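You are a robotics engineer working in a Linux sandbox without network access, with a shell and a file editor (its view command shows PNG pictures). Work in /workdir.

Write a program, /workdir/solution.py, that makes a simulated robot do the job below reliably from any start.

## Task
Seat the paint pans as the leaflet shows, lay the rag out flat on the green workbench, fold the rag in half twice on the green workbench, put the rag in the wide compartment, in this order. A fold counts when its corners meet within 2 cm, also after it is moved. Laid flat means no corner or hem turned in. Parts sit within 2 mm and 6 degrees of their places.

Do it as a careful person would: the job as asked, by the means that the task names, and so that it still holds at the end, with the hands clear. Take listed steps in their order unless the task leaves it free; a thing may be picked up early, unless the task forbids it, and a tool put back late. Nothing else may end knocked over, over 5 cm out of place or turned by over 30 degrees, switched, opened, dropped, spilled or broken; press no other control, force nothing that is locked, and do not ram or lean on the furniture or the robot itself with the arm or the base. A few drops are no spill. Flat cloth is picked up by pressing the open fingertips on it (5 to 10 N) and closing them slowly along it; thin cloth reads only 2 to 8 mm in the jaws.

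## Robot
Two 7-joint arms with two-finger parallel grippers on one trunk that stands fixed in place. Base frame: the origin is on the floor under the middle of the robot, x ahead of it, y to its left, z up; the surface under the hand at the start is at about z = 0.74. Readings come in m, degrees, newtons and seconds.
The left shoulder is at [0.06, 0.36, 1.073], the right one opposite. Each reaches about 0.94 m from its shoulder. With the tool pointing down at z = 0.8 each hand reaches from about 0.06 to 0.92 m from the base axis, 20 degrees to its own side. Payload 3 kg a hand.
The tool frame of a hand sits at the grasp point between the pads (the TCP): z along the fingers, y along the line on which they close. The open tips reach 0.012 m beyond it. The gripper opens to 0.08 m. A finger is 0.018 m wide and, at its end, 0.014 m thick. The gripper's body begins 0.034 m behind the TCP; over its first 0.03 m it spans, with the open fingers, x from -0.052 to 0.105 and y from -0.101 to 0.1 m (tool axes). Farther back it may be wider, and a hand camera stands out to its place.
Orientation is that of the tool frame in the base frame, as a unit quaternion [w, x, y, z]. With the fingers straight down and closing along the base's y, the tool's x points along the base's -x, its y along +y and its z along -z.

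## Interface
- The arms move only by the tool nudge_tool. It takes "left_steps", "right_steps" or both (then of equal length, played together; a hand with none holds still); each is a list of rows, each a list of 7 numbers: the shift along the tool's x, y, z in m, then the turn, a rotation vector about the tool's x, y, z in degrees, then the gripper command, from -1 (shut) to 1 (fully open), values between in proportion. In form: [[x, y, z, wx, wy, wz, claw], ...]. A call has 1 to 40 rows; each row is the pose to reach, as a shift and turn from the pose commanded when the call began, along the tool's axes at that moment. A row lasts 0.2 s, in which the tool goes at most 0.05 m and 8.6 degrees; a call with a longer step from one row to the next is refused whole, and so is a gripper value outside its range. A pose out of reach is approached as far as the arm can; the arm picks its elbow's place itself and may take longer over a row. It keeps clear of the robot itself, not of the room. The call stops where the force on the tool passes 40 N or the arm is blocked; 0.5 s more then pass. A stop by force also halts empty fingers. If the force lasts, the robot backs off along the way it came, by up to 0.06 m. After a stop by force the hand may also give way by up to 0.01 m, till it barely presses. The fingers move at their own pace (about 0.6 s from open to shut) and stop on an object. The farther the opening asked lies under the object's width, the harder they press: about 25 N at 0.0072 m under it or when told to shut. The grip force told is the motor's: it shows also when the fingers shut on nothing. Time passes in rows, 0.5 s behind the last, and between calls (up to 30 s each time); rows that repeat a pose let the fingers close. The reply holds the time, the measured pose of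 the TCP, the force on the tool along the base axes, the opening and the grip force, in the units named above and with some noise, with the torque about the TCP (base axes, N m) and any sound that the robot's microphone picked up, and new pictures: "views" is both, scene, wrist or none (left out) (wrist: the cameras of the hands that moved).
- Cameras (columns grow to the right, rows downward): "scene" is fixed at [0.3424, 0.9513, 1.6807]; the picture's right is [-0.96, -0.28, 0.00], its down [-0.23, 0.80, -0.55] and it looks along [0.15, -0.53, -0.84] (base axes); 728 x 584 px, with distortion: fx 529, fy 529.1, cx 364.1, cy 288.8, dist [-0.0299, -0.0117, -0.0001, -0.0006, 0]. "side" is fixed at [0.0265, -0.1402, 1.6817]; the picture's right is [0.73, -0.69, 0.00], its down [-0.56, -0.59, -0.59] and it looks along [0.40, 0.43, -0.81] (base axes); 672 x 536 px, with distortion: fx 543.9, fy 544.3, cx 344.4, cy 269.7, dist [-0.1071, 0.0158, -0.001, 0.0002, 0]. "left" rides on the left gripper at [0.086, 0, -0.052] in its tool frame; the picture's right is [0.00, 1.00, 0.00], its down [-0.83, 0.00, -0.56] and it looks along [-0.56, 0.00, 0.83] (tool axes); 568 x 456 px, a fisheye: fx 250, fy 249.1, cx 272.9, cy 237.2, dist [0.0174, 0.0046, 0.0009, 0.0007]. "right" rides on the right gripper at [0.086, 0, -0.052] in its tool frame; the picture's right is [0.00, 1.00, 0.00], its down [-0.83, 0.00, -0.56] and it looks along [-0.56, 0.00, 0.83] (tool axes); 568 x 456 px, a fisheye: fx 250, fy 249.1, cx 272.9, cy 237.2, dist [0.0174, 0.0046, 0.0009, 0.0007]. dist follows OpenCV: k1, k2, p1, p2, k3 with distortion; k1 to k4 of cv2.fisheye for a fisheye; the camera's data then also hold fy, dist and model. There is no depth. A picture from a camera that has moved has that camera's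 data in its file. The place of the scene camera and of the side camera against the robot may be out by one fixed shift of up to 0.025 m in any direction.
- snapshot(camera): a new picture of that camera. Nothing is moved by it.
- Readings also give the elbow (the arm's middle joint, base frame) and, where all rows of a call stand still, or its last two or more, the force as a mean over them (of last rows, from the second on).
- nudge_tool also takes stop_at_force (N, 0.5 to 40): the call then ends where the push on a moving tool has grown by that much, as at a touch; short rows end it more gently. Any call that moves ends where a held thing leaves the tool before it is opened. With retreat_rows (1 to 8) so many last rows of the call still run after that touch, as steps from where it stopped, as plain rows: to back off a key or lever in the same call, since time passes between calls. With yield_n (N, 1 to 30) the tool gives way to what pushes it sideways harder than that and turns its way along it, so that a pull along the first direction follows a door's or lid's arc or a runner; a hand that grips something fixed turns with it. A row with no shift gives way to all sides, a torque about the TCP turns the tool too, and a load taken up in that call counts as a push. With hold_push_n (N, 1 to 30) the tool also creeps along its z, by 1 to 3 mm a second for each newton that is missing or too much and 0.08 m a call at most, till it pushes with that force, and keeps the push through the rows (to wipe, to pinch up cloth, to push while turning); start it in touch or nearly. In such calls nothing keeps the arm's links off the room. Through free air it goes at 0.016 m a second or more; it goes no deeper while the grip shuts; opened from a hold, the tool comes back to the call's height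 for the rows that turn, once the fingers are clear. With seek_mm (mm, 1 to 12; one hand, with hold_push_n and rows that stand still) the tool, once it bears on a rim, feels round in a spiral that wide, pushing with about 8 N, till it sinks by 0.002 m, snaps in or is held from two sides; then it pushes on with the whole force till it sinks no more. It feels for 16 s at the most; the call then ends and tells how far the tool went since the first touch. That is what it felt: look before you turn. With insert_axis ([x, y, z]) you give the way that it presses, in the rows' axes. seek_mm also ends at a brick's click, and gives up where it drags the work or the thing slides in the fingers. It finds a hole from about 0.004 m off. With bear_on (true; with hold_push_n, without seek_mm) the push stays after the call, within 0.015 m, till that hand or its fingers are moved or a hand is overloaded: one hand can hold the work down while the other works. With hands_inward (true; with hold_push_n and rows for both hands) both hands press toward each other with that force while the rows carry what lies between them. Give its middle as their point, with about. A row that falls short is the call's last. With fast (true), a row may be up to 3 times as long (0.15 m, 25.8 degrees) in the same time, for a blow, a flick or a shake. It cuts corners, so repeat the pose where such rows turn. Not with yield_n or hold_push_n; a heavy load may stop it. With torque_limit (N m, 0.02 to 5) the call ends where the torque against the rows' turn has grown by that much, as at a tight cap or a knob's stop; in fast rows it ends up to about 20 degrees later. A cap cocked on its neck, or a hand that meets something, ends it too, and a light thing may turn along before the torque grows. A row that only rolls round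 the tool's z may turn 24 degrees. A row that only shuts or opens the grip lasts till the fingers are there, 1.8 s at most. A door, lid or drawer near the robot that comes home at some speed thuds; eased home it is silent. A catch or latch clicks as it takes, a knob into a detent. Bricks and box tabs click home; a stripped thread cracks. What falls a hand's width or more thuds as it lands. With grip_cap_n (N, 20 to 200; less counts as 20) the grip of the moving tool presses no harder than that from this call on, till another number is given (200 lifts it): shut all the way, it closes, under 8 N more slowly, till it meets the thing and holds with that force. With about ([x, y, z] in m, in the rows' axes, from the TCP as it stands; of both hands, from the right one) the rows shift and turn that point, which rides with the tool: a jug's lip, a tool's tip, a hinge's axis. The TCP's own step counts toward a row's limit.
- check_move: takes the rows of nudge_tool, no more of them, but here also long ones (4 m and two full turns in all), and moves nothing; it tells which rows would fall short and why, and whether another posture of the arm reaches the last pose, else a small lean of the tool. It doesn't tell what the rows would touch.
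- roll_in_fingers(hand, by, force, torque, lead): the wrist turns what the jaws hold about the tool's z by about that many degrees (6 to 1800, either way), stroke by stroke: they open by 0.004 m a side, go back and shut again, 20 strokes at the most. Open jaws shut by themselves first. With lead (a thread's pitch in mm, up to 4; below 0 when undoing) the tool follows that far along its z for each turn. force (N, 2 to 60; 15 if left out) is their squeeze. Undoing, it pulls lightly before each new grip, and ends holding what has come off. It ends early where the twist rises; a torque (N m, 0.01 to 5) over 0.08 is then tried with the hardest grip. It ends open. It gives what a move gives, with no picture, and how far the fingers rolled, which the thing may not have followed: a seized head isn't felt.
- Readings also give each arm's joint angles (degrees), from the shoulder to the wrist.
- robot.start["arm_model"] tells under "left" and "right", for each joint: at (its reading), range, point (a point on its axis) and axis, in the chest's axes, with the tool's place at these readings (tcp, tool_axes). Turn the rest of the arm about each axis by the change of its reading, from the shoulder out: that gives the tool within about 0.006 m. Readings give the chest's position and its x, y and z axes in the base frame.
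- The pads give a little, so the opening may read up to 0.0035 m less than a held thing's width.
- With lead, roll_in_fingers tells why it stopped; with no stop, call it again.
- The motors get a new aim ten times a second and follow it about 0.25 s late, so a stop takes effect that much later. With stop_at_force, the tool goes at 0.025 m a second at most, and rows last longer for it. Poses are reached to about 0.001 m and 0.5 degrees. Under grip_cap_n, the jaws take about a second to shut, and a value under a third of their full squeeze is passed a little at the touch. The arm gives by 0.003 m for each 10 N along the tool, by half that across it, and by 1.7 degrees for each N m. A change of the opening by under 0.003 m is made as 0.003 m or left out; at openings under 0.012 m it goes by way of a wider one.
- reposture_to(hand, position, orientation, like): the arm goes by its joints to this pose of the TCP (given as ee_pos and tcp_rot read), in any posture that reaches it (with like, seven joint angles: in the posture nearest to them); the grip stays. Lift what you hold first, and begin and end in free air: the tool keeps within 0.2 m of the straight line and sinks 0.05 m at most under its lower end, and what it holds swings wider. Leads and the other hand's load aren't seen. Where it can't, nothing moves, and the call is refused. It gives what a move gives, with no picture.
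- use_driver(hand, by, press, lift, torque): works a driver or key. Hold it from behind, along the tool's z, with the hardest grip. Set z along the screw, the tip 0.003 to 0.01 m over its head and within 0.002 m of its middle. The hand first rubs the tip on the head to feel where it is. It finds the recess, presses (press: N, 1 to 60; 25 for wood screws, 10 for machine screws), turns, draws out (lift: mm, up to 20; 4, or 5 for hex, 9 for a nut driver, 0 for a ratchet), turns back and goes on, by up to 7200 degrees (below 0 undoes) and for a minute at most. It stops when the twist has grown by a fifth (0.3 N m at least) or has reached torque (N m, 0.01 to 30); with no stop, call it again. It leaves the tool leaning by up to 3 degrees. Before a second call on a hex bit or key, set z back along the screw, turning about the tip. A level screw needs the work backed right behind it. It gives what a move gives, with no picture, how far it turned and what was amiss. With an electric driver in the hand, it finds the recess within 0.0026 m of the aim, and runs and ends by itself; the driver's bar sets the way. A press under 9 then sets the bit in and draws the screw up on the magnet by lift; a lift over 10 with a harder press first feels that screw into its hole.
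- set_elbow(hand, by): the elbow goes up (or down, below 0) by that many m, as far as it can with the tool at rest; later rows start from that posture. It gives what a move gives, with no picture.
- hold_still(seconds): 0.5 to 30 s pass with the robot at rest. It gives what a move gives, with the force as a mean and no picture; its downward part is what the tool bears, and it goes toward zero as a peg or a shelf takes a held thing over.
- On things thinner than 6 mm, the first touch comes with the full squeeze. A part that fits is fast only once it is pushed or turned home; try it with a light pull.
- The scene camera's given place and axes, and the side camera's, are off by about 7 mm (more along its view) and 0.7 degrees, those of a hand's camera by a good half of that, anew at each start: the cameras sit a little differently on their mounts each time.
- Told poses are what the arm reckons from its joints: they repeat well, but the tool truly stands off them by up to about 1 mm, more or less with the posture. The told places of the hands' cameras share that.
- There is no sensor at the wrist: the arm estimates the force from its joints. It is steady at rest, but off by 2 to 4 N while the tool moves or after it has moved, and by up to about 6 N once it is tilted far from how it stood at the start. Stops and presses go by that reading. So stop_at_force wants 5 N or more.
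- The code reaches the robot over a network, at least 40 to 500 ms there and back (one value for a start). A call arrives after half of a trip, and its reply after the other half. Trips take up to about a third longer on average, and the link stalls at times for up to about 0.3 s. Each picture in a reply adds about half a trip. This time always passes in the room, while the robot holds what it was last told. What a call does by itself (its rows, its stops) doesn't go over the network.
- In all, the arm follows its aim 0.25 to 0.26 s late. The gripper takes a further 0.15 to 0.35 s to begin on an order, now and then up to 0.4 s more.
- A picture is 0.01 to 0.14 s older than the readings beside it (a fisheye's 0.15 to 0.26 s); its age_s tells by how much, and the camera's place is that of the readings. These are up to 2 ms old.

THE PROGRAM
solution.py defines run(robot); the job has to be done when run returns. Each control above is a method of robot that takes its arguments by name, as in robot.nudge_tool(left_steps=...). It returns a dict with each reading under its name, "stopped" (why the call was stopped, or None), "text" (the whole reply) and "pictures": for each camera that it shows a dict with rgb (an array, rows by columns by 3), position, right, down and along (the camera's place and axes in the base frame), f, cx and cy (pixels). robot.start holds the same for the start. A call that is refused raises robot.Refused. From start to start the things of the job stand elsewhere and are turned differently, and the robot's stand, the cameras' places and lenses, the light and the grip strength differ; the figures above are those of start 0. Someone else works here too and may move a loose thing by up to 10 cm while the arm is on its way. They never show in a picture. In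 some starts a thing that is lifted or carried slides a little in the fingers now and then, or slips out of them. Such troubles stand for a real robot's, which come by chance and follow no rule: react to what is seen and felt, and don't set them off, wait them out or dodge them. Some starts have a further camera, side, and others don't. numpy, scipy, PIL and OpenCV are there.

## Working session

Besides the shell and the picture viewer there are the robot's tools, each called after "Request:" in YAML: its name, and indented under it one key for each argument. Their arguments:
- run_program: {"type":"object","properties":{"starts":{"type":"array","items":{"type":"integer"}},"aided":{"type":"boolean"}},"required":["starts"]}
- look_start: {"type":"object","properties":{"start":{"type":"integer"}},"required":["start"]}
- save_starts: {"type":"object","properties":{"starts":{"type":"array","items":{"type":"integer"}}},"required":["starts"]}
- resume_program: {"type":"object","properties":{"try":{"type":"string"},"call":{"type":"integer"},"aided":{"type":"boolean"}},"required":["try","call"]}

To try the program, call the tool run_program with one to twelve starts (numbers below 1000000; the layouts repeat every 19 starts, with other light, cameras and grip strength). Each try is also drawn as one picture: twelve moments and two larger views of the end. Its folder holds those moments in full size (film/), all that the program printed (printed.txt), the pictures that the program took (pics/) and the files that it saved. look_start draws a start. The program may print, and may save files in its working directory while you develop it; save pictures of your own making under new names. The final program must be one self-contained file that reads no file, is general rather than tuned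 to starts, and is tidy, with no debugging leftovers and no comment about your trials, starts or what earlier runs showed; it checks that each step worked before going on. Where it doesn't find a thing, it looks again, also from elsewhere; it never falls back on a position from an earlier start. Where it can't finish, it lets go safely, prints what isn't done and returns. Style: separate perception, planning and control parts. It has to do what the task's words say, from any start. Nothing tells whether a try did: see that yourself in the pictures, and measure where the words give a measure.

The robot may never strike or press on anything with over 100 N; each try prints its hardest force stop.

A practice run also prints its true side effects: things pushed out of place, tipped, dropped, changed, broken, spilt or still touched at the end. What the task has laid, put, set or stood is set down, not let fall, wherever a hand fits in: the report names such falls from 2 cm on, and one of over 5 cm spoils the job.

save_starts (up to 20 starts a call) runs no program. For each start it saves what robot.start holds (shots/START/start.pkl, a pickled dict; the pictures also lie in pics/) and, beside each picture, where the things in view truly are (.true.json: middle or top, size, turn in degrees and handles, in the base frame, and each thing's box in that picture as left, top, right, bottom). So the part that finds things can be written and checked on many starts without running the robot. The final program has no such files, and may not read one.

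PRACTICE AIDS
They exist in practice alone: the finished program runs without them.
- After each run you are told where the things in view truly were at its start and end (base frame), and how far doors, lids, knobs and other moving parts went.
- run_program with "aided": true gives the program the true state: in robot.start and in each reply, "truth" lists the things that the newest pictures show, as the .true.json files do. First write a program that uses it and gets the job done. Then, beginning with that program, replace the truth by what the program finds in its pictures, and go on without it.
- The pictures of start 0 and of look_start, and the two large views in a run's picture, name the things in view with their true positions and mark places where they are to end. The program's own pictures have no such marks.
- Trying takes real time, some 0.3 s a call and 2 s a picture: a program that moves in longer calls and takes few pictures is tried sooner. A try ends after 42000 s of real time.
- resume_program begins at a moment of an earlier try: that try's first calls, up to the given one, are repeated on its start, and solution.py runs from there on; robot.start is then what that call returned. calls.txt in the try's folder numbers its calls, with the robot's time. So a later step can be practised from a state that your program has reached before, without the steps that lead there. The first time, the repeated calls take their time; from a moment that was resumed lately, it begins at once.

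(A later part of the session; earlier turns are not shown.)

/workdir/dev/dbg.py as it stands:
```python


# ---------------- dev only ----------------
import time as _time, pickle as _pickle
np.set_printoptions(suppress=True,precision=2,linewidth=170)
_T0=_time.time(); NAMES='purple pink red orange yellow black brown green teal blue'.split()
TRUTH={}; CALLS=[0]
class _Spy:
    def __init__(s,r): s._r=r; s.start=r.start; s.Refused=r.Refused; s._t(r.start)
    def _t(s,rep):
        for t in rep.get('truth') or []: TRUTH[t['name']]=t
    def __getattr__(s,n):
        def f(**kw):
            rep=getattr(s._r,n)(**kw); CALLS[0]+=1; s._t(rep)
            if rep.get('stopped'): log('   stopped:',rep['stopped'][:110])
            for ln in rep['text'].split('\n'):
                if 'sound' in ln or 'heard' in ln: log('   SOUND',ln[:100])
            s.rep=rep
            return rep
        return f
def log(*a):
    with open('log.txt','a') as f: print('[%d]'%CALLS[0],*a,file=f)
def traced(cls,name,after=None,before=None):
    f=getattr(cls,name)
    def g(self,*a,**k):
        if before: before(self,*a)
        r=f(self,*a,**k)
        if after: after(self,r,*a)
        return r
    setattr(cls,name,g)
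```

View /workdir/v/a.png

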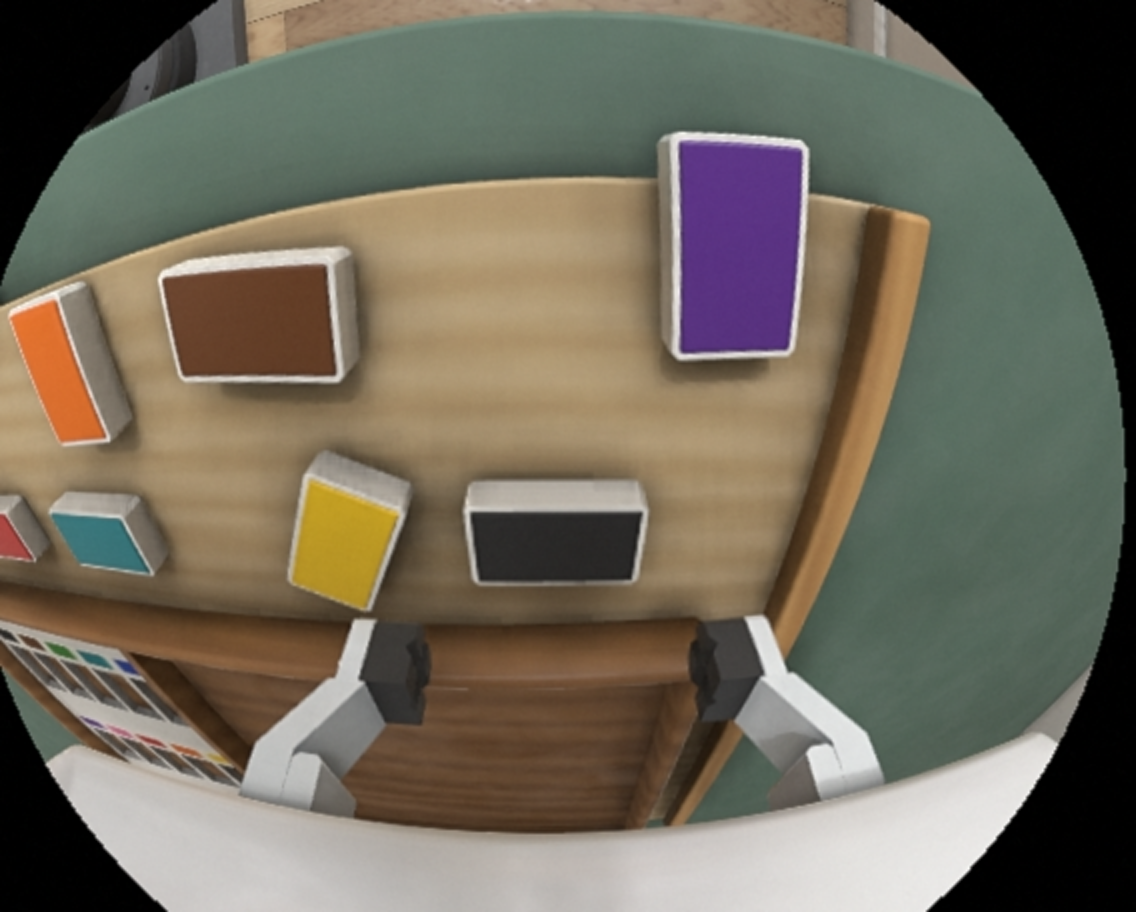

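```bash
cd /workdir; ls; ls src dev runs; wc -l src/*; cat build.sh; cat src/a_head.py src/b_geometry.py src/c_view.py
```

```text
build.sh
crop.py
dev
montage.py
pics
runs
shots
show.py
solution.py
src
start0
v
dev:
base0.py
cam0.py
dbg.py
e1.py
e2.py
e3.py
hooks_pan.py
lib.py
p1.py
p2.py

runs:
002_start1
003_start1
004_start1
005_start1
006_start1
007_start1
008_start1
009_start1
010_start1
011_start1
012_start1
013_start1
014_start1
015_start1
016_start1
017_start1
018_start1
018_start12
018_start6
019_start1
020_start1
021_start3
022_start1
023_start1
023_start3

src:
a_head.py
b_geometry.py
c_view.py
d_paint.py
g_plan_paint.py
k_arms.py
m_pans.py
   49 src/a_head.py
  119 src/b_geometry.py
   85 src/c_view.py
  196 src/d_paint.py
  150 src/g_plan_paint.py
  118 src/k_arms.py
  250 src/m_pans.py
  967 total
#!/bin/bash
# ./build.sh            -> final solution.py ;  ./build.sh dev/x.py -> with dev hooks
cd /workdir; if [ -z "$1" ]; then cat src/*.py > solution.py; else cat src/*.py dev/dbg.py "$@" > solution.py; fi; python -c "import ast;ast.parse(open('solution.py').read())"
"""Seats the paint pans, then lays out, folds and stows the rag.

Parts: geometry, perception, planning, control, and the job that ties them together.
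Lengths are in metres, angles in degrees, and places in the base frame unless said otherwise.
"""
from dataclasses import dataclass, replace
from itertools import combinations, product

import cv2
import numpy as np
from scipy import ndimage
from scipy.optimize import least_squares, linear_sum_assignment
from scipy.spatial.transform import Rotation

# The robot.
BENCH_GUESS = 0.74
MAX_OPENING = 0.08
TIP_REACH = 0.012
WRIST_LENGTH = 0.207
FINGER_WIDTH = 0.018
FINGER_PROFILE = ((0.0, 0.014), (0.015, 0.014), (0.031, 0.026), (0.046, 0.026))  # height, thickness
BODY_SPANS = (((-0.052, 0.035), (-0.101, 0.101)), ((0.035, 0.105), (-0.045, 0.045)))  # x, y
CAMERA_PLACE = np.array([0.086, 0.0, -0.052])
CAMERA_AXIS = np.array([-0.563, 0.0, 0.826])

# A pan, in a frame on the middle of its top face with x along its length.
PAN_SIZE = np.array([0.046, 0.028, 0.014])
PAINT_HALF = np.array([0.02125, 0.0123])

# The paint set, in the frame of the tray: on its top face, amid the swatches, x toward the leaflet.
# Each well lies behind the swatch of its colour; they are listed in the leaflet's order.
SWATCH_HALF = np.array([0.0061, 0.0128])
SWATCHES = np.array([[x, 0.034 * k, 0.0] for x in (0.051, -0.051) for k in range(-2, 3)])
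WELLS = SWATCHES + [0.0348, 0.0001, 0.0]
WELL_HALF = np.array([0.0236, 0.0146])
TRAY_LOW, TRAY_HIGH = np.array([-0.084, -0.089]), np.array([0.144, 0.089])
BENCH_LEVEL, BOARD_LEVEL, FLOOR_LEVEL, RIM_LEVEL = -0.0205, -0.0115, -0.0055, 0.0125
COMPARTMENT_MIDDLE = np.array([0.030, 0.2105, FLOOR_LEVEL])
COMPARTMENT_HALF = np.array([0.113, 0.112])
BOARD = (np.array([-0.227, -0.1325, BENCH_LEVEL]), np.array([0.163, 0.3675, BOARD_LEVEL]))
BOX = (np.array([-0.0925, -0.0975, BOARD_LEVEL]), np.array([0.1525, 0.3325, RIM_LEVEL]))
RAIL_WIDTH, RAIL_LEVEL, WALL = 0.012, 0.0005, 0.009

# The rag.
RAG_SIDE = 0.315


class Unfinished(Exception):
    """A step could not be done."""


# ======================================================================================
# Geometry
# ======================================================================================

UP = np.array([0.0, 0.0, 1.0])


def length(vector):
    return float(np.linalg.norm(vector))


def unit(vector):
    return np.asarray(vector, float) / (length(vector) + 1e-12)


def heading(vector):
    return float(np.degrees(np.arctan2(vector[1], vector[0])))


def toward(angle):
    return np.array([np.cos(np.radians(angle)), np.sin(np.radians(angle))])


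def square_to(vector):
    return np.array([-vector[1], vector[0]])


def at_height(point, z):
    return np.array([point[0], point[1], z])


def wrapped(angle, middle=0.0, period=360.0):
    """The angle, changed by whole periods, that lies nearest to middle."""
    return (angle - middle + period / 2) % period - period / 2 + middle


def turned(rotation_vector):
    return Rotation.from_rotvec(rotation_vector, degrees=True).as_matrix()


@dataclass(frozen=True)
class Frame:
    """A place and three axes, which are the columns of a matrix."""
    origin: np.ndarray
    axes: np.ndarray

    @staticmethod
    def level(origin, yaw):
        return Frame(np.asarray(origin, float), turned(UP * yaw))

    @property
    def yaw(self):
        return heading(self.axes[:, 0])

    @property
    def tilt(self):
        return float(np.degrees(np.arccos(min(1.0, abs(self.axes[2, 2])))))

    def to_base(self, points):
        return self.origin + np.asarray(points) @ self.axes.T

    def to_local(self, points):
        return (np.asarray(points) - self.origin) @ self.axes

    def moved(self, shift, turn=(0.0, 0.0, 0.0)):
        """This frame shifted and turned along its own axes."""
        return Frame(self.to_base(shift), self.axes @ turned(turn))

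    def carrying(self, other):
        return Frame(self.to_base(other.origin), self.axes @ other.axes)

    def inverse(self):
        return Frame(-self.origin @ self.axes, self.axes.T)


@dataclass(frozen=True)
class Pose:
    """A pose of a hand. At yaw 0 it closes along y and its camera looks along x.

    The yaw is not wrapped, so it also tells which way round the wrist has turned. The lean is
    a level vector: the direction in which the top of the hand leans, and by how many degrees.
    An opening of None leaves the fingers as they are.
    """
    position: np.ndarray
    yaw: float
    lean: tuple = (0.0, 0.0)
    opening: float = None

    @staticmethod
    def of(frame, near_yaw, opening=None):
        back = -frame.axes[:, 2]
        lean = unit(back[:2]) * frame.tilt
        upright = turned([lean[1], -lean[0], 0.0]) @ frame.axes
        return Pose(frame.origin, wrapped(heading(-upright[:, 0]), near_yaw), lean, opening)

    @property
    def frame(self):
        upright = turned(UP * self.yaw) @ np.diag([-1.0, 1.0, -1.0])
        return Frame(np.asarray(self.position, float), turned([-self.lean[1], self.lean[0], 0.0]) @ upright)

    def shifted(self, shift):
        return replace(self, position=self.position + np.asarray(shift))

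    def backed(self, distance):
        return self.shifted(-distance * self.frame.axes[:, 2])

    def at(self, z):
        return replace(self, position=at_height(self.position, z))

    def opened(self, opening):
        return replace(self, opening=opening)

    def blend(self, other, share):
        def mix(a, b):
            return np.asarray(a) + (np.asarray(b) - np.asarray(a)) * share
        return Pose(mix(self.position, other.position), float(mix(self.yaw, other.yaw)),
                    mix(self.lean, other.lean), other.opening)


# ======================================================================================
# Perception: pictures
# ======================================================================================

class Mount:
    """How far a camera sits off its told pose: a shift and a turn along its own axes."""

    def __init__(self):
        self.error = np.zeros(6)


class View:
    """A picture from a hand's fisheye camera, with the means to relate it to places."""

    def __init__(self, picture, mount):
        self.rgb = np.asarray(picture["rgb"], np.float32)
        left, _, right = np.linalg.svd(np.array([picture[key] for key in ("right", "down", "along")], float).T)
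        self.told = Frame(np.array(picture["position"], float), left @ right)
        self.focal = np.array([picture["f"], picture.get("fy", picture["f"])])
        self.middle = np.array([picture["cx"], picture["cy"]])
        self.lens = np.array([*picture.get("dist", [0.0] * 4)[3::-1], 1.0])
        self.mount = mount

    @property
    def camera(self):
        return self.told.moved(self.mount.error[:3], self.mount.error[3:])

    def project(self, points):
        local = self.camera.to_local(points)
        radius = np.hypot(local[..., 0], local[..., 1]) + 1e-12
        angle = np.arctan2(radius, local[..., 2])
        spread = angle * np.polyval(self.lens, angle ** 2) / radius
        return local[..., :2] * spread[..., None] * self.focal + self.middle

    def rays(self, pixels):
        flat = (np.asarray(pixels, float) - self.middle) / self.focal
        radius = np.linalg.norm(flat, axis=-1, keepdims=True) + 1e-12
        angle = radius
        for _ in range(5):
            angle = radius / np.polyval(self.lens, angle ** 2)
        return np.concatenate([flat * np.sin(angle) / radius, np.cos(angle)], -1) @ self.camera.axes.T

    def on_plane(self, pixels, frame):
        """Where the rays of these pixels meet the frame's xy plane, in that frame."""
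        eye, rays = frame.to_local(self.camera.origin), self.rays(pixels) @ frame.axes
        return eye - rays * (eye[2] / rays[..., 2:])

    def colours(self, points):
        pixels = self.project(points).astype(np.float32)
        rows = pixels.reshape(-1, pixels.shape[-2], 2)
        return cv2.remap(self.rgb, rows[..., 0], rows[..., 1], cv2.INTER_CUBIC).reshape(*pixels.shape[:-1], 3)

    def shows(self, points):
        """Whether the points lie within the picture and above the gripper's body in it."""
        pixels = self.project(points)
        local = self.camera.to_local(points)
        height, width = self.rgb.shape[:2]
        return ((pixels > 2).all(-1) & (pixels < [width - 3, height - 3]).all(-1)
                & (np.linalg.norm((pixels - self.middle) / self.focal, axis=-1) < 1.1)
                & (local[..., 1] < 0.85 * local[..., 2]))


class Grid:
    """A level raster: its rows run along x and its columns along y."""

    def __init__(self, middle, half, z, step):
        self.step, self.z = step, z
        self.corner = np.asarray(middle[:2], float) - half
        self.shape = tuple(np.round(2 * np.broadcast_to(half, 2) / step).astype(int))

    def points(self):
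        return self.place(np.moveaxis(np.indices(self.shape), 0, -1))

    def place(self, cells):
        flat = self.corner + np.asarray(cells, float) * self.step
        return np.concatenate([flat, np.full(flat.shape[:-1] + (1,), self.z)], -1)

    def cell(self, points):
        return (np.asarray(points)[..., :2] - self.corner) / self.step

    def read(self, image, points):
        cells = np.moveaxis(self.cell(points), -1, 0)
        return ndimage.map_coordinates(image.astype(np.float32), cells.reshape(2, -1), order=1).reshape(cells.shape[1:])
```

```bash
cd /workdir; cat src/d_paint.py src/g_plan_paint.py
```

```text
# ======================================================================================
# Perception: the tray and the pans
# ======================================================================================

BLOOM = 0.17  # pixels by which a pale area spreads into a dark one


def patch_colour(view, frame, half):
    spots = np.array([[a * half[0], b * half[1], 0.0] for a, b in product(np.linspace(-0.6, 0.6, 5), repeat=2)])
    return np.median(view.colours(frame.to_base(spots)), axis=0)


def trace_rectangle(view, frame, half, reach, counts):
    """Finds where a coloured rectangle meets its pale border, within reach of where it is expected.

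    Gives a row for each edge point: its pixel, its outward normal, and metres per pixel there.
    """
    inside = patch_colour(view, frame, half)
    weights = np.array([0.3, 0.59, 0.11])
    if inside @ weights > 110:
        weights = np.clip(inside.max() + 10 - inside, 1, None)
        weights = weights / weights.sum()
    offsets = np.linspace(-reach, reach, 61)
    step = offsets[1] - offsets[0]
    found = []
    for axis, side in product((0, 1), (1, -1)):
        normal, along = side * np.eye(3)[axis], np.eye(3)[1 - axis]
        feet = half[axis] * normal + np.linspace(-1, 1, counts[axis])[:, None] * (half[1 - axis] - 0.003) * along
        lines = feet[:, None] + offsets[:, None] * normal
        shade = np.mean([view.colours(frame.to_base(lines + s * along)) for s in (-0.0007, 0, 0.0007)], 0) @ weights
        ends = view.project(frame.to_base(lines[len(lines) // 2, [0, -1]]))
        scale = 2 * reach / max(length(ends[1] - ends[0]), 1.0)
        slope = ndimage.gaussian_filter1d(shade, 0.7 * scale / step, order=1, mode="nearest") * scale / step
        for foot, values, rise, seen in zip(feet, shade, slope, view.shows(frame.to_base(feet))):
            peaks = np.flatnonzero((rise[1:-1] > rise[:-2]) & (rise[1:-1] >= rise[2:])
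                                   & (rise[1:-1] > max(5.0, 0.5 * rise.max()))) + 1
            if not seen or not len(peaks):
                continue
            contrast = values - inside @ weights
            if abs(contrast[:peaks[0]]).min() < 30 and contrast[peaks[0]:].max() > 28:
                before, peak, after = rise[peaks[0] - 1:peaks[0] + 2]
                offset = offsets[peaks[0]] + step * (before - after) / (2 * (before - 2 * peak + after))
                edge = foot + (offset + BLOOM * scale) * normal
                found.append([*view.project(frame.to_base(edge)), *normal[:2], scale])
    return np.array(found).reshape(-1, 5)


def edge_errors(view, edges, frame, half, middles=0.0):
    """How many pixels the edge points lie outside rectangles with these middles in the frame."""
    local = (view.on_plane(edges[:, :2], frame) - middles)[:, :2]
    return ((local * edges[:, 2:4]).sum(1) - abs(edges[:, 2:4]) @ half) / edges[:, 4]


def find_tray(view, z):
    """Looks for the pattern of wells and swatches. Gives the tray's rough frame, or None."""
    grid = Grid(view.camera.origin, 0.42, z, 0.002)
    points = grid.points()
    pale = cv2.GaussianBlur(view.colours(points).min(-1) * view.shows(points), (0, 0), 1.0)
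    stamp = Grid((0.0, 0.0), 0.14, 0.0, grid.step)
    middle = at_height((TRAY_LOW + TRAY_HIGH) / 2, 0.0)
    best_score, best = 0.62, None
    for yaw in range(-180, 180, 5):
        local = (stamp.points() @ turned(UP * yaw) + middle)[..., None, :2]
        dark = ((abs(local - WELLS[:, :2]) < WELL_HALF).all(-1) | (abs(local - SWATCHES[:, :2]) < SWATCH_HALF).all(-1))
        mask = ((local[..., 0, :] > TRAY_LOW) & (local[..., 0, :] < TRAY_HIGH)).all(-1)
        pattern = cv2.GaussianBlur((~dark.any(-1)).astype(np.float32), (0, 0), 1.0)
        scores = cv2.matchTemplate(pale, pattern, cv2.TM_CCOEFF_NORMED, mask=mask.astype(np.float32))
        scores[~(abs(scores) <= 1.0)] = 0.0
        cell = np.array(np.unravel_index(scores.argmax(), scores.shape))
        if scores.max() > best_score:
            best_score = scores.max()
            best = Frame.level(grid.place(cell + stamp.cell((0.0, 0.0))), yaw).moved(-middle)
    return best


def fit_tray(views, tray, reaches=(0.005, 0.003, 0.0015), calibrate=False):
    """Fits the tray's frame to the swatches. Gives None where they don't bear it out.

    With calibrate, the error of the camera's mount is fitted along with it.
    """
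    mount = views[0].mount

    def placed(change):
        return tray.moved(change[:3], UP * change[3])

    def errors(change):
        if calibrate:
            mount.error = change[4:]
        parts = [edge_errors(view, edges, placed(change), SWATCH_HALF, middles) for view, edges, middles in traces]
        return np.concatenate(parts)

    def with_prior(change):
        return np.concatenate([errors(change), change / prior])

    scales = np.array([0.001] * 3 + [0.3] + ([0.001] * 3 + [0.3] * 3 if calibrate else []))
    prior = scales * 20
    for reach in reaches:
        traces = []
        for view in views:
            edges = [trace_rectangle(view, tray.moved(middle), SWATCH_HALF, reach, (5, 3)) for middle in SWATCHES]
            traces.append((view, np.concatenate(edges), np.repeat(SWATCHES, [len(e) for e in edges], axis=0)))
        if sum(len(edges) for _, edges, _ in traces) < 40 * len(views):
            return None
        start = np.concatenate([np.zeros(4), mount.error if calibrate else []])
        change = least_squares(with_prior, start, x_scale=scales, loss="cauchy", f_scale=300 * reach).x
        agreeing = np.sum(abs(errors(change)) < 0.8)
        tray = placed(change)
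    return tray if agreeing >= 40 * len(views) else None


def swatch_colours(views, tray):
    """The colour of each swatch in the view where it has the least glare."""
    colours = np.array([[patch_colour(view, tray.moved(middle), SWATCH_HALF) for view in views] for middle in SWATCHES])
    typical = np.median(colours, axis=1, keepdims=True)
    odd = np.linalg.norm(colours - typical, axis=-1) > 45
    return colours[np.arange(len(colours)), (colours.min(-1) + 255 * odd).argmin(1)]


def colour_distance(seen, swatch):
    """How unlike a swatch a colour is, allowing for other brightness and for white glare."""
    seen, swatch = (np.clip(seen, 1, None) / 255) ** 2.2, (np.clip(swatch, 1, None) / 255) ** 2.2
    gains, glares = np.meshgrid(np.linspace(-0.7, 0.9, 17), np.linspace(-0.1, 0.7, 33))
    model = np.exp(gains)[..., None] * swatch + (glares * abs(glares))[..., None]
    misfit = np.linalg.norm(np.clip(model, 0, None) ** (1 / 2.2) - seen ** (1 / 2.2), axis=-1) * 255
    return float(np.sqrt(misfit ** 2 + (18 * gains) ** 2 + (35 * glares) ** 2).min())


@dataclass(frozen=True)
class Sighting:
    """A pan as one picture shows it."""
    frame: Frame
    colour: np.ndarray
    distance: float


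def fit_pan(view, frame, reaches=(0.005, 0.003, 0.0015, 0.0015), freedom=(0.02, 0.02, 0.01, 25, 25, 20)):
    """Fits the frame of a pan's top to the edges of its paint. Gives None where there is none.

    The freedom tells how far the pan may be from the given frame, along and about each axis.
    """
    freedom = np.array(freedom)
    change = np.zeros(6)

    def errors(trial):
        return edge_errors(view, edges, frame.moved(trial[:3], trial[3:]), PAINT_HALF)

    for reach in reaches:
        edges = trace_rectangle(view, frame.moved(change[:3], change[3:]), PAINT_HALF, reach, (9, 13))
        if len(edges) < 20:
            return None
        change = least_squares(lambda trial: np.concatenate([errors(trial), 0.6 * trial / freedom]), change,
                               x_scale=freedom, loss="cauchy", f_scale=300 * reach).x
    _, counts = np.unique(edges[abs(errors(change)) < 0.7, 2:4], axis=0, return_counts=True)
    if len(counts) < 4 or counts.min() < 3 or counts.sum() < 28:
        return None
    return frame.moved(change[:3], change[3:])


def spot_pans(view, tray, middle, half):
    """Finds the pans about a place: evenly coloured rectangles of their size in a pale border."""
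    grid = Grid(middle, half, tray.origin[2] + BOARD_LEVEL + PAN_SIZE[2], 0.0007)
    points = grid.points()
    image = view.colours(points)
    offsets = view.camera.origin - points
    steep = view.shows(points) & (np.linalg.norm(offsets[..., :2], axis=-1) < 1.5 * offsets[..., 2])
    slope = np.max([ndimage.gaussian_gradient_magnitude(image[..., c], 1.2) for c in range(3)], axis=0)
    sightings = []
    for limit in (7.0, 3.5):
        even = cv2.morphologyEx(((slope < limit) & steep).astype(np.uint8), cv2.MORPH_OPEN, np.ones((7, 7)))
        for outline in cv2.findContours(even, cv2.RETR_LIST, cv2.CHAIN_APPROX_SIMPLE)[0]:
            box = cv2.minAreaRect(outline[..., ::-1].astype(np.float32))
            short, long = np.sort(box[1]) * grid.step
            if not (0.011 < short < 0.031 and 0.026 < long < 0.05 and cv2.contourArea(outline) > 0.72 * np.prod(box[1])):
                continue
            guess = Frame.level(grid.place(box[0]), box[2] + 90 * (box[1][1] > box[1][0]))
            if any(length((guess.origin - other.frame.origin)[:2]) < 0.018 for other in sightings):
                continue
            frame = fit_pan(view, guess)
            if frame is not None and frame.tilt < 45 and -0.016 < frame.origin[2] - grid.z < 0.025:
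                sightings.append(Sighting(frame, patch_colour(view, frame, PAINT_HALF),
                                          length(frame.origin - view.camera.origin)))
    return sightings


def name_pans(sightings, palette, wells):
    """Pairs sightings with the swatches of these wells by colour. Gives the pans' frames by well."""
    nearest = []
    for sighting in sorted(sightings, key=lambda s: s.distance):
        if all(length((sighting.frame.origin - other.frame.origin)[:2]) > 0.02 for other in nearest):
            nearest.append(sighting)
    costs = np.array([[colour_distance(s.colour, palette[well]) for well in wells] for s in nearest])
    costs = costs.reshape(len(nearest), len(wells))
    pairs = zip(*linear_sum_assignment(np.minimum(costs, 32)))
    return {wells[column]: nearest[row].frame for row, column in pairs if costs[row, column] < 30}


# ======================================================================================
# Planning: the pans
# ======================================================================================

@dataclass(frozen=True)
class Block:
    """A box to keep clear of, between two corners in a frame."""
    frame: Frame
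    low: np.ndarray
    high: np.ndarray

    def distance(self, points):
        local = self.frame.to_local(points)
        beyond = np.maximum(np.asarray(self.low) - local, local - np.asarray(self.high))
        return np.linalg.norm(np.maximum(beyond, 0), axis=-1) + np.minimum(beyond.max(-1), 0)


def pan_block(pan):
    return Block(pan, PAN_SIZE * [-0.5, -0.5, -1], PAN_SIZE * [0.5, 0.5, 0])


def set_blocks(tray):
    """The bench, the board with its rails, the box with its walls, and the tray."""
    (board_low, board_high), (low, high) = BOARD, BOX
    corners = [((-1, -1, BENCH_LEVEL - 0.1), (1, 1, BENCH_LEVEL)), BOARD, (low, at_height(high, FLOOR_LEVEL)),
               (at_height(TRAY_LOW, FLOOR_LEVEL), at_height(TRAY_HIGH, 0.0))]
    for y in (board_low[1], board_high[1] - RAIL_WIDTH):
        corners.append(((board_low[0], y, BOARD_LEVEL), (board_high[0], y + RAIL_WIDTH, RAIL_LEVEL)))
    for y in (low[1], TRAY_HIGH[1], high[1] - WALL):
        corners.append(((low[0], y, low[2]), (high[0], y + WALL, high[2])))
    for x in (low[0], high[0] - WALL):
        corners.append(((x, low[1], low[2]), (x + WALL, high[1], high[2])))
    return [Block(tray, *pair) for pair in corners]


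def hand_points(opening):
    """Points on the fingers and on the face of the gripper's body, in the tool frame."""
    heights, thicknesses = np.transpose(FINGER_PROFILE)
    points = [(x, side * (opening / 2 + share * np.interp(height, heights, thicknesses)), TIP_REACH - height)
              for height in (0.0, 0.004, 0.009, 0.015, 0.02, 0.026, 0.031)
              for side in (1, -1) for share in (0.0, 0.33, 0.67, 1.0)
              for x in np.linspace(-0.5, 0.5, 4) * FINGER_WIDTH]
    points += [(x, y, TIP_REACH - heights[-1]) for xs, ys in BODY_SPANS
               for x in np.linspace(*xs, 4) for y in np.linspace(*ys, 9)]
    return np.array(points)


def clearance(pose, blocks):
    points = pose.frame.to_base(hand_points(pose.opening))
    return min(float(block.distance(points).min()) for block in blocks)


def viewpoint(target, yaw, pitch, distance, opening=MAX_OPENING):
    """The pose whose camera looks at the target from this far. More pitch looks more steeply down."""
    pose = Pose(np.zeros(3), yaw, pitch * toward(yaw), opening)
    return pose.shifted(target - pose.frame.to_base(CAMERA_PLACE + distance * CAMERA_AXIS))


@dataclass(frozen=True)
class PanGrasp:
    """A way to take a pan. A direct one holds it so that it can go straight into its well."""
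    pose: Pose
    width: float
    direct: bool
    room: float
    score: float


def pan_grasp_options(pan, shoulder, easy_yaw):
    """Grasps of a pan with their drawbacks, the clearance aside.

    The hand closes along one of the pan's axes and may swing about it. Swung away from the
    shoulder, it reaches pans for which the elbow would have to bend too far.
    """
    for by_ends, half_turn in product((True, False), (0, 180)):
        square = pan.moved(np.zeros(3), UP * (half_turn + 90 * by_ends)).moved(np.zeros(3), (0, 180, 0))
        width = PAN_SIZE[0 if by_ends else 1]
        upright = np.degrees(np.arctan2(-square.axes[2, 0], -square.axes[2, 2]))
        for swing in {0.0, *np.round(upright + np.array([0, 10, -10, 18, -18, 25, -25]))}:
            tool = square.moved(np.zeros(3), (0, swing, 0))
            pose = Pose.of(tool, easy_yaw)
            reach = length((pose.backed(WRIST_LENGTH).position - shoulder)[:2])
            if abs(pose.yaw - easy_yaw) > 135 or reach < 0.27:
                continue
            direct = by_ends and abs(swing) < 13
            drawback = (0.0013 * (not direct) + 0.035 * max(0.0, 0.33 - reach) + 1.5e-5 * abs(swing)
                        + 0.6e-5 * tool.tilt + 4e-6 * abs(pose.yaw - easy_yaw))
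            slides = (0.0, 0.004, -0.004) if by_ends else (0.0, 0.006, -0.006, 0.012, -0.012)
            for slack, offset, slide, overlap in product((0.01, 0.006), (0, 0.0015, -0.0015), slides, (0.009, 0.006)):
                tips = square.to_base((slide, offset, overlap - 0.004 * abs(np.sin(np.radians(swing)))))
                extra = 0.2 * abs(offset) + 0.12 * abs(slide) + 0.3 * (0.009 - overlap) + 0.01 * (0.01 - slack)
                yield (drawback + extra, width, direct,
                       replace(pose, position=tips - TIP_REACH * tool.axes[:, 2], opening=width + slack))


def plan_pan_grasp(pan, obstacles, shoulder, easy_yaw, barred=()):
    """The best grasp of a pan, leaving out those that are turned like one of the barred poses."""
    if pan.tilt < 5:
        pan = Frame.level(pan.origin, pan.yaw)
    blocks = [pan_block(pan)] + [block for block in obstacles if block.distance(pan.origin) < 0.14]
    best = None
    for drawback, width, direct, pose in sorted(pan_grasp_options(pan, shoulder, easy_yaw), key=lambda o: o[0]):
        if best is not None and best.score >= -drawback:
            break
        if any(abs(pose.yaw - bad.yaw) < 20 and length(np.subtract(pose.lean, bad.lean)) < 6 for bad in barred):
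            continue
        room = clearance(pose, blocks)
        score = -drawback - 0.5 * max(0.0, 0.003 - room) - 4 * max(0.0, 0.002 - room)
        if best is None or score > best.score:
            best = PanGrasp(pose, width, direct, room, score)
    return best


def fingertip_height(pose):
    """The height of the lowest corner of the fingers, with a pan between them."""
    return float(pose.frame.to_base(hand_points(PAN_SIZE[0]))[:, 2].min())


def carrying_pose(held, goal, near_yaw):
    """The pose that puts a pan, whose frame in the tool is held, on goal, either way round."""
    poses = [Pose.of(goal.moved(np.zeros(3), UP * turn).carrying(held.inverse()), near_yaw) for turn in (0, 180)]
    return min(poses, key=lambda pose: abs(pose.yaw - near_yaw))


def seat_frame(tray, well):
    """The frame of a pan that sits in this well."""
    return tray.moved(at_height(WELLS[well], FLOOR_LEVEL + PAN_SIZE[2]))


def is_seated(pan, tray, well):
    offset = seat_frame(tray, well).to_local(pan.origin)
    twist = wrapped(pan.yaw - tray.yaw, period=180)
    return length(offset[:2]) < 0.003 and abs(offset[2]) < 0.0022 and abs(twist) < 3 and pan.tilt < 4.5


def parking_frame(tray, others):
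    """A free place for a pan on the floor of the wide compartment."""
    places = [tray.moved(COMPARTMENT_MIDDLE + [-0.015, y, PAN_SIZE[2]]) for y in (0.0, -0.055, 0.055)]
    return max(places, key=lambda place: min([0.05] + [length(place.origin - pan.origin) for pan in others]))


def parking_pose(held, goal, near_yaw):
    """Sets a pan on goal; if it sits very askew in the fingers, on its edge, from which it tips flat."""
    flat = carrying_pose(held, goal, near_yaw)
    pose = replace(flat, lean=unit(flat.lean) * min(length(flat.lean), 24.0))
    corners = np.array(list(product((-0.5, 0.5), (-0.5, 0.5), (-1.0, 0.0)))) * PAN_SIZE
    lowest = min(pose.frame.carrying(held).to_base(corners)[:, 2].min(), fingertip_height(pose) - 0.001)
    return pose.shifted(UP * (goal.origin[2] - PAN_SIZE[2] - lowest))
```

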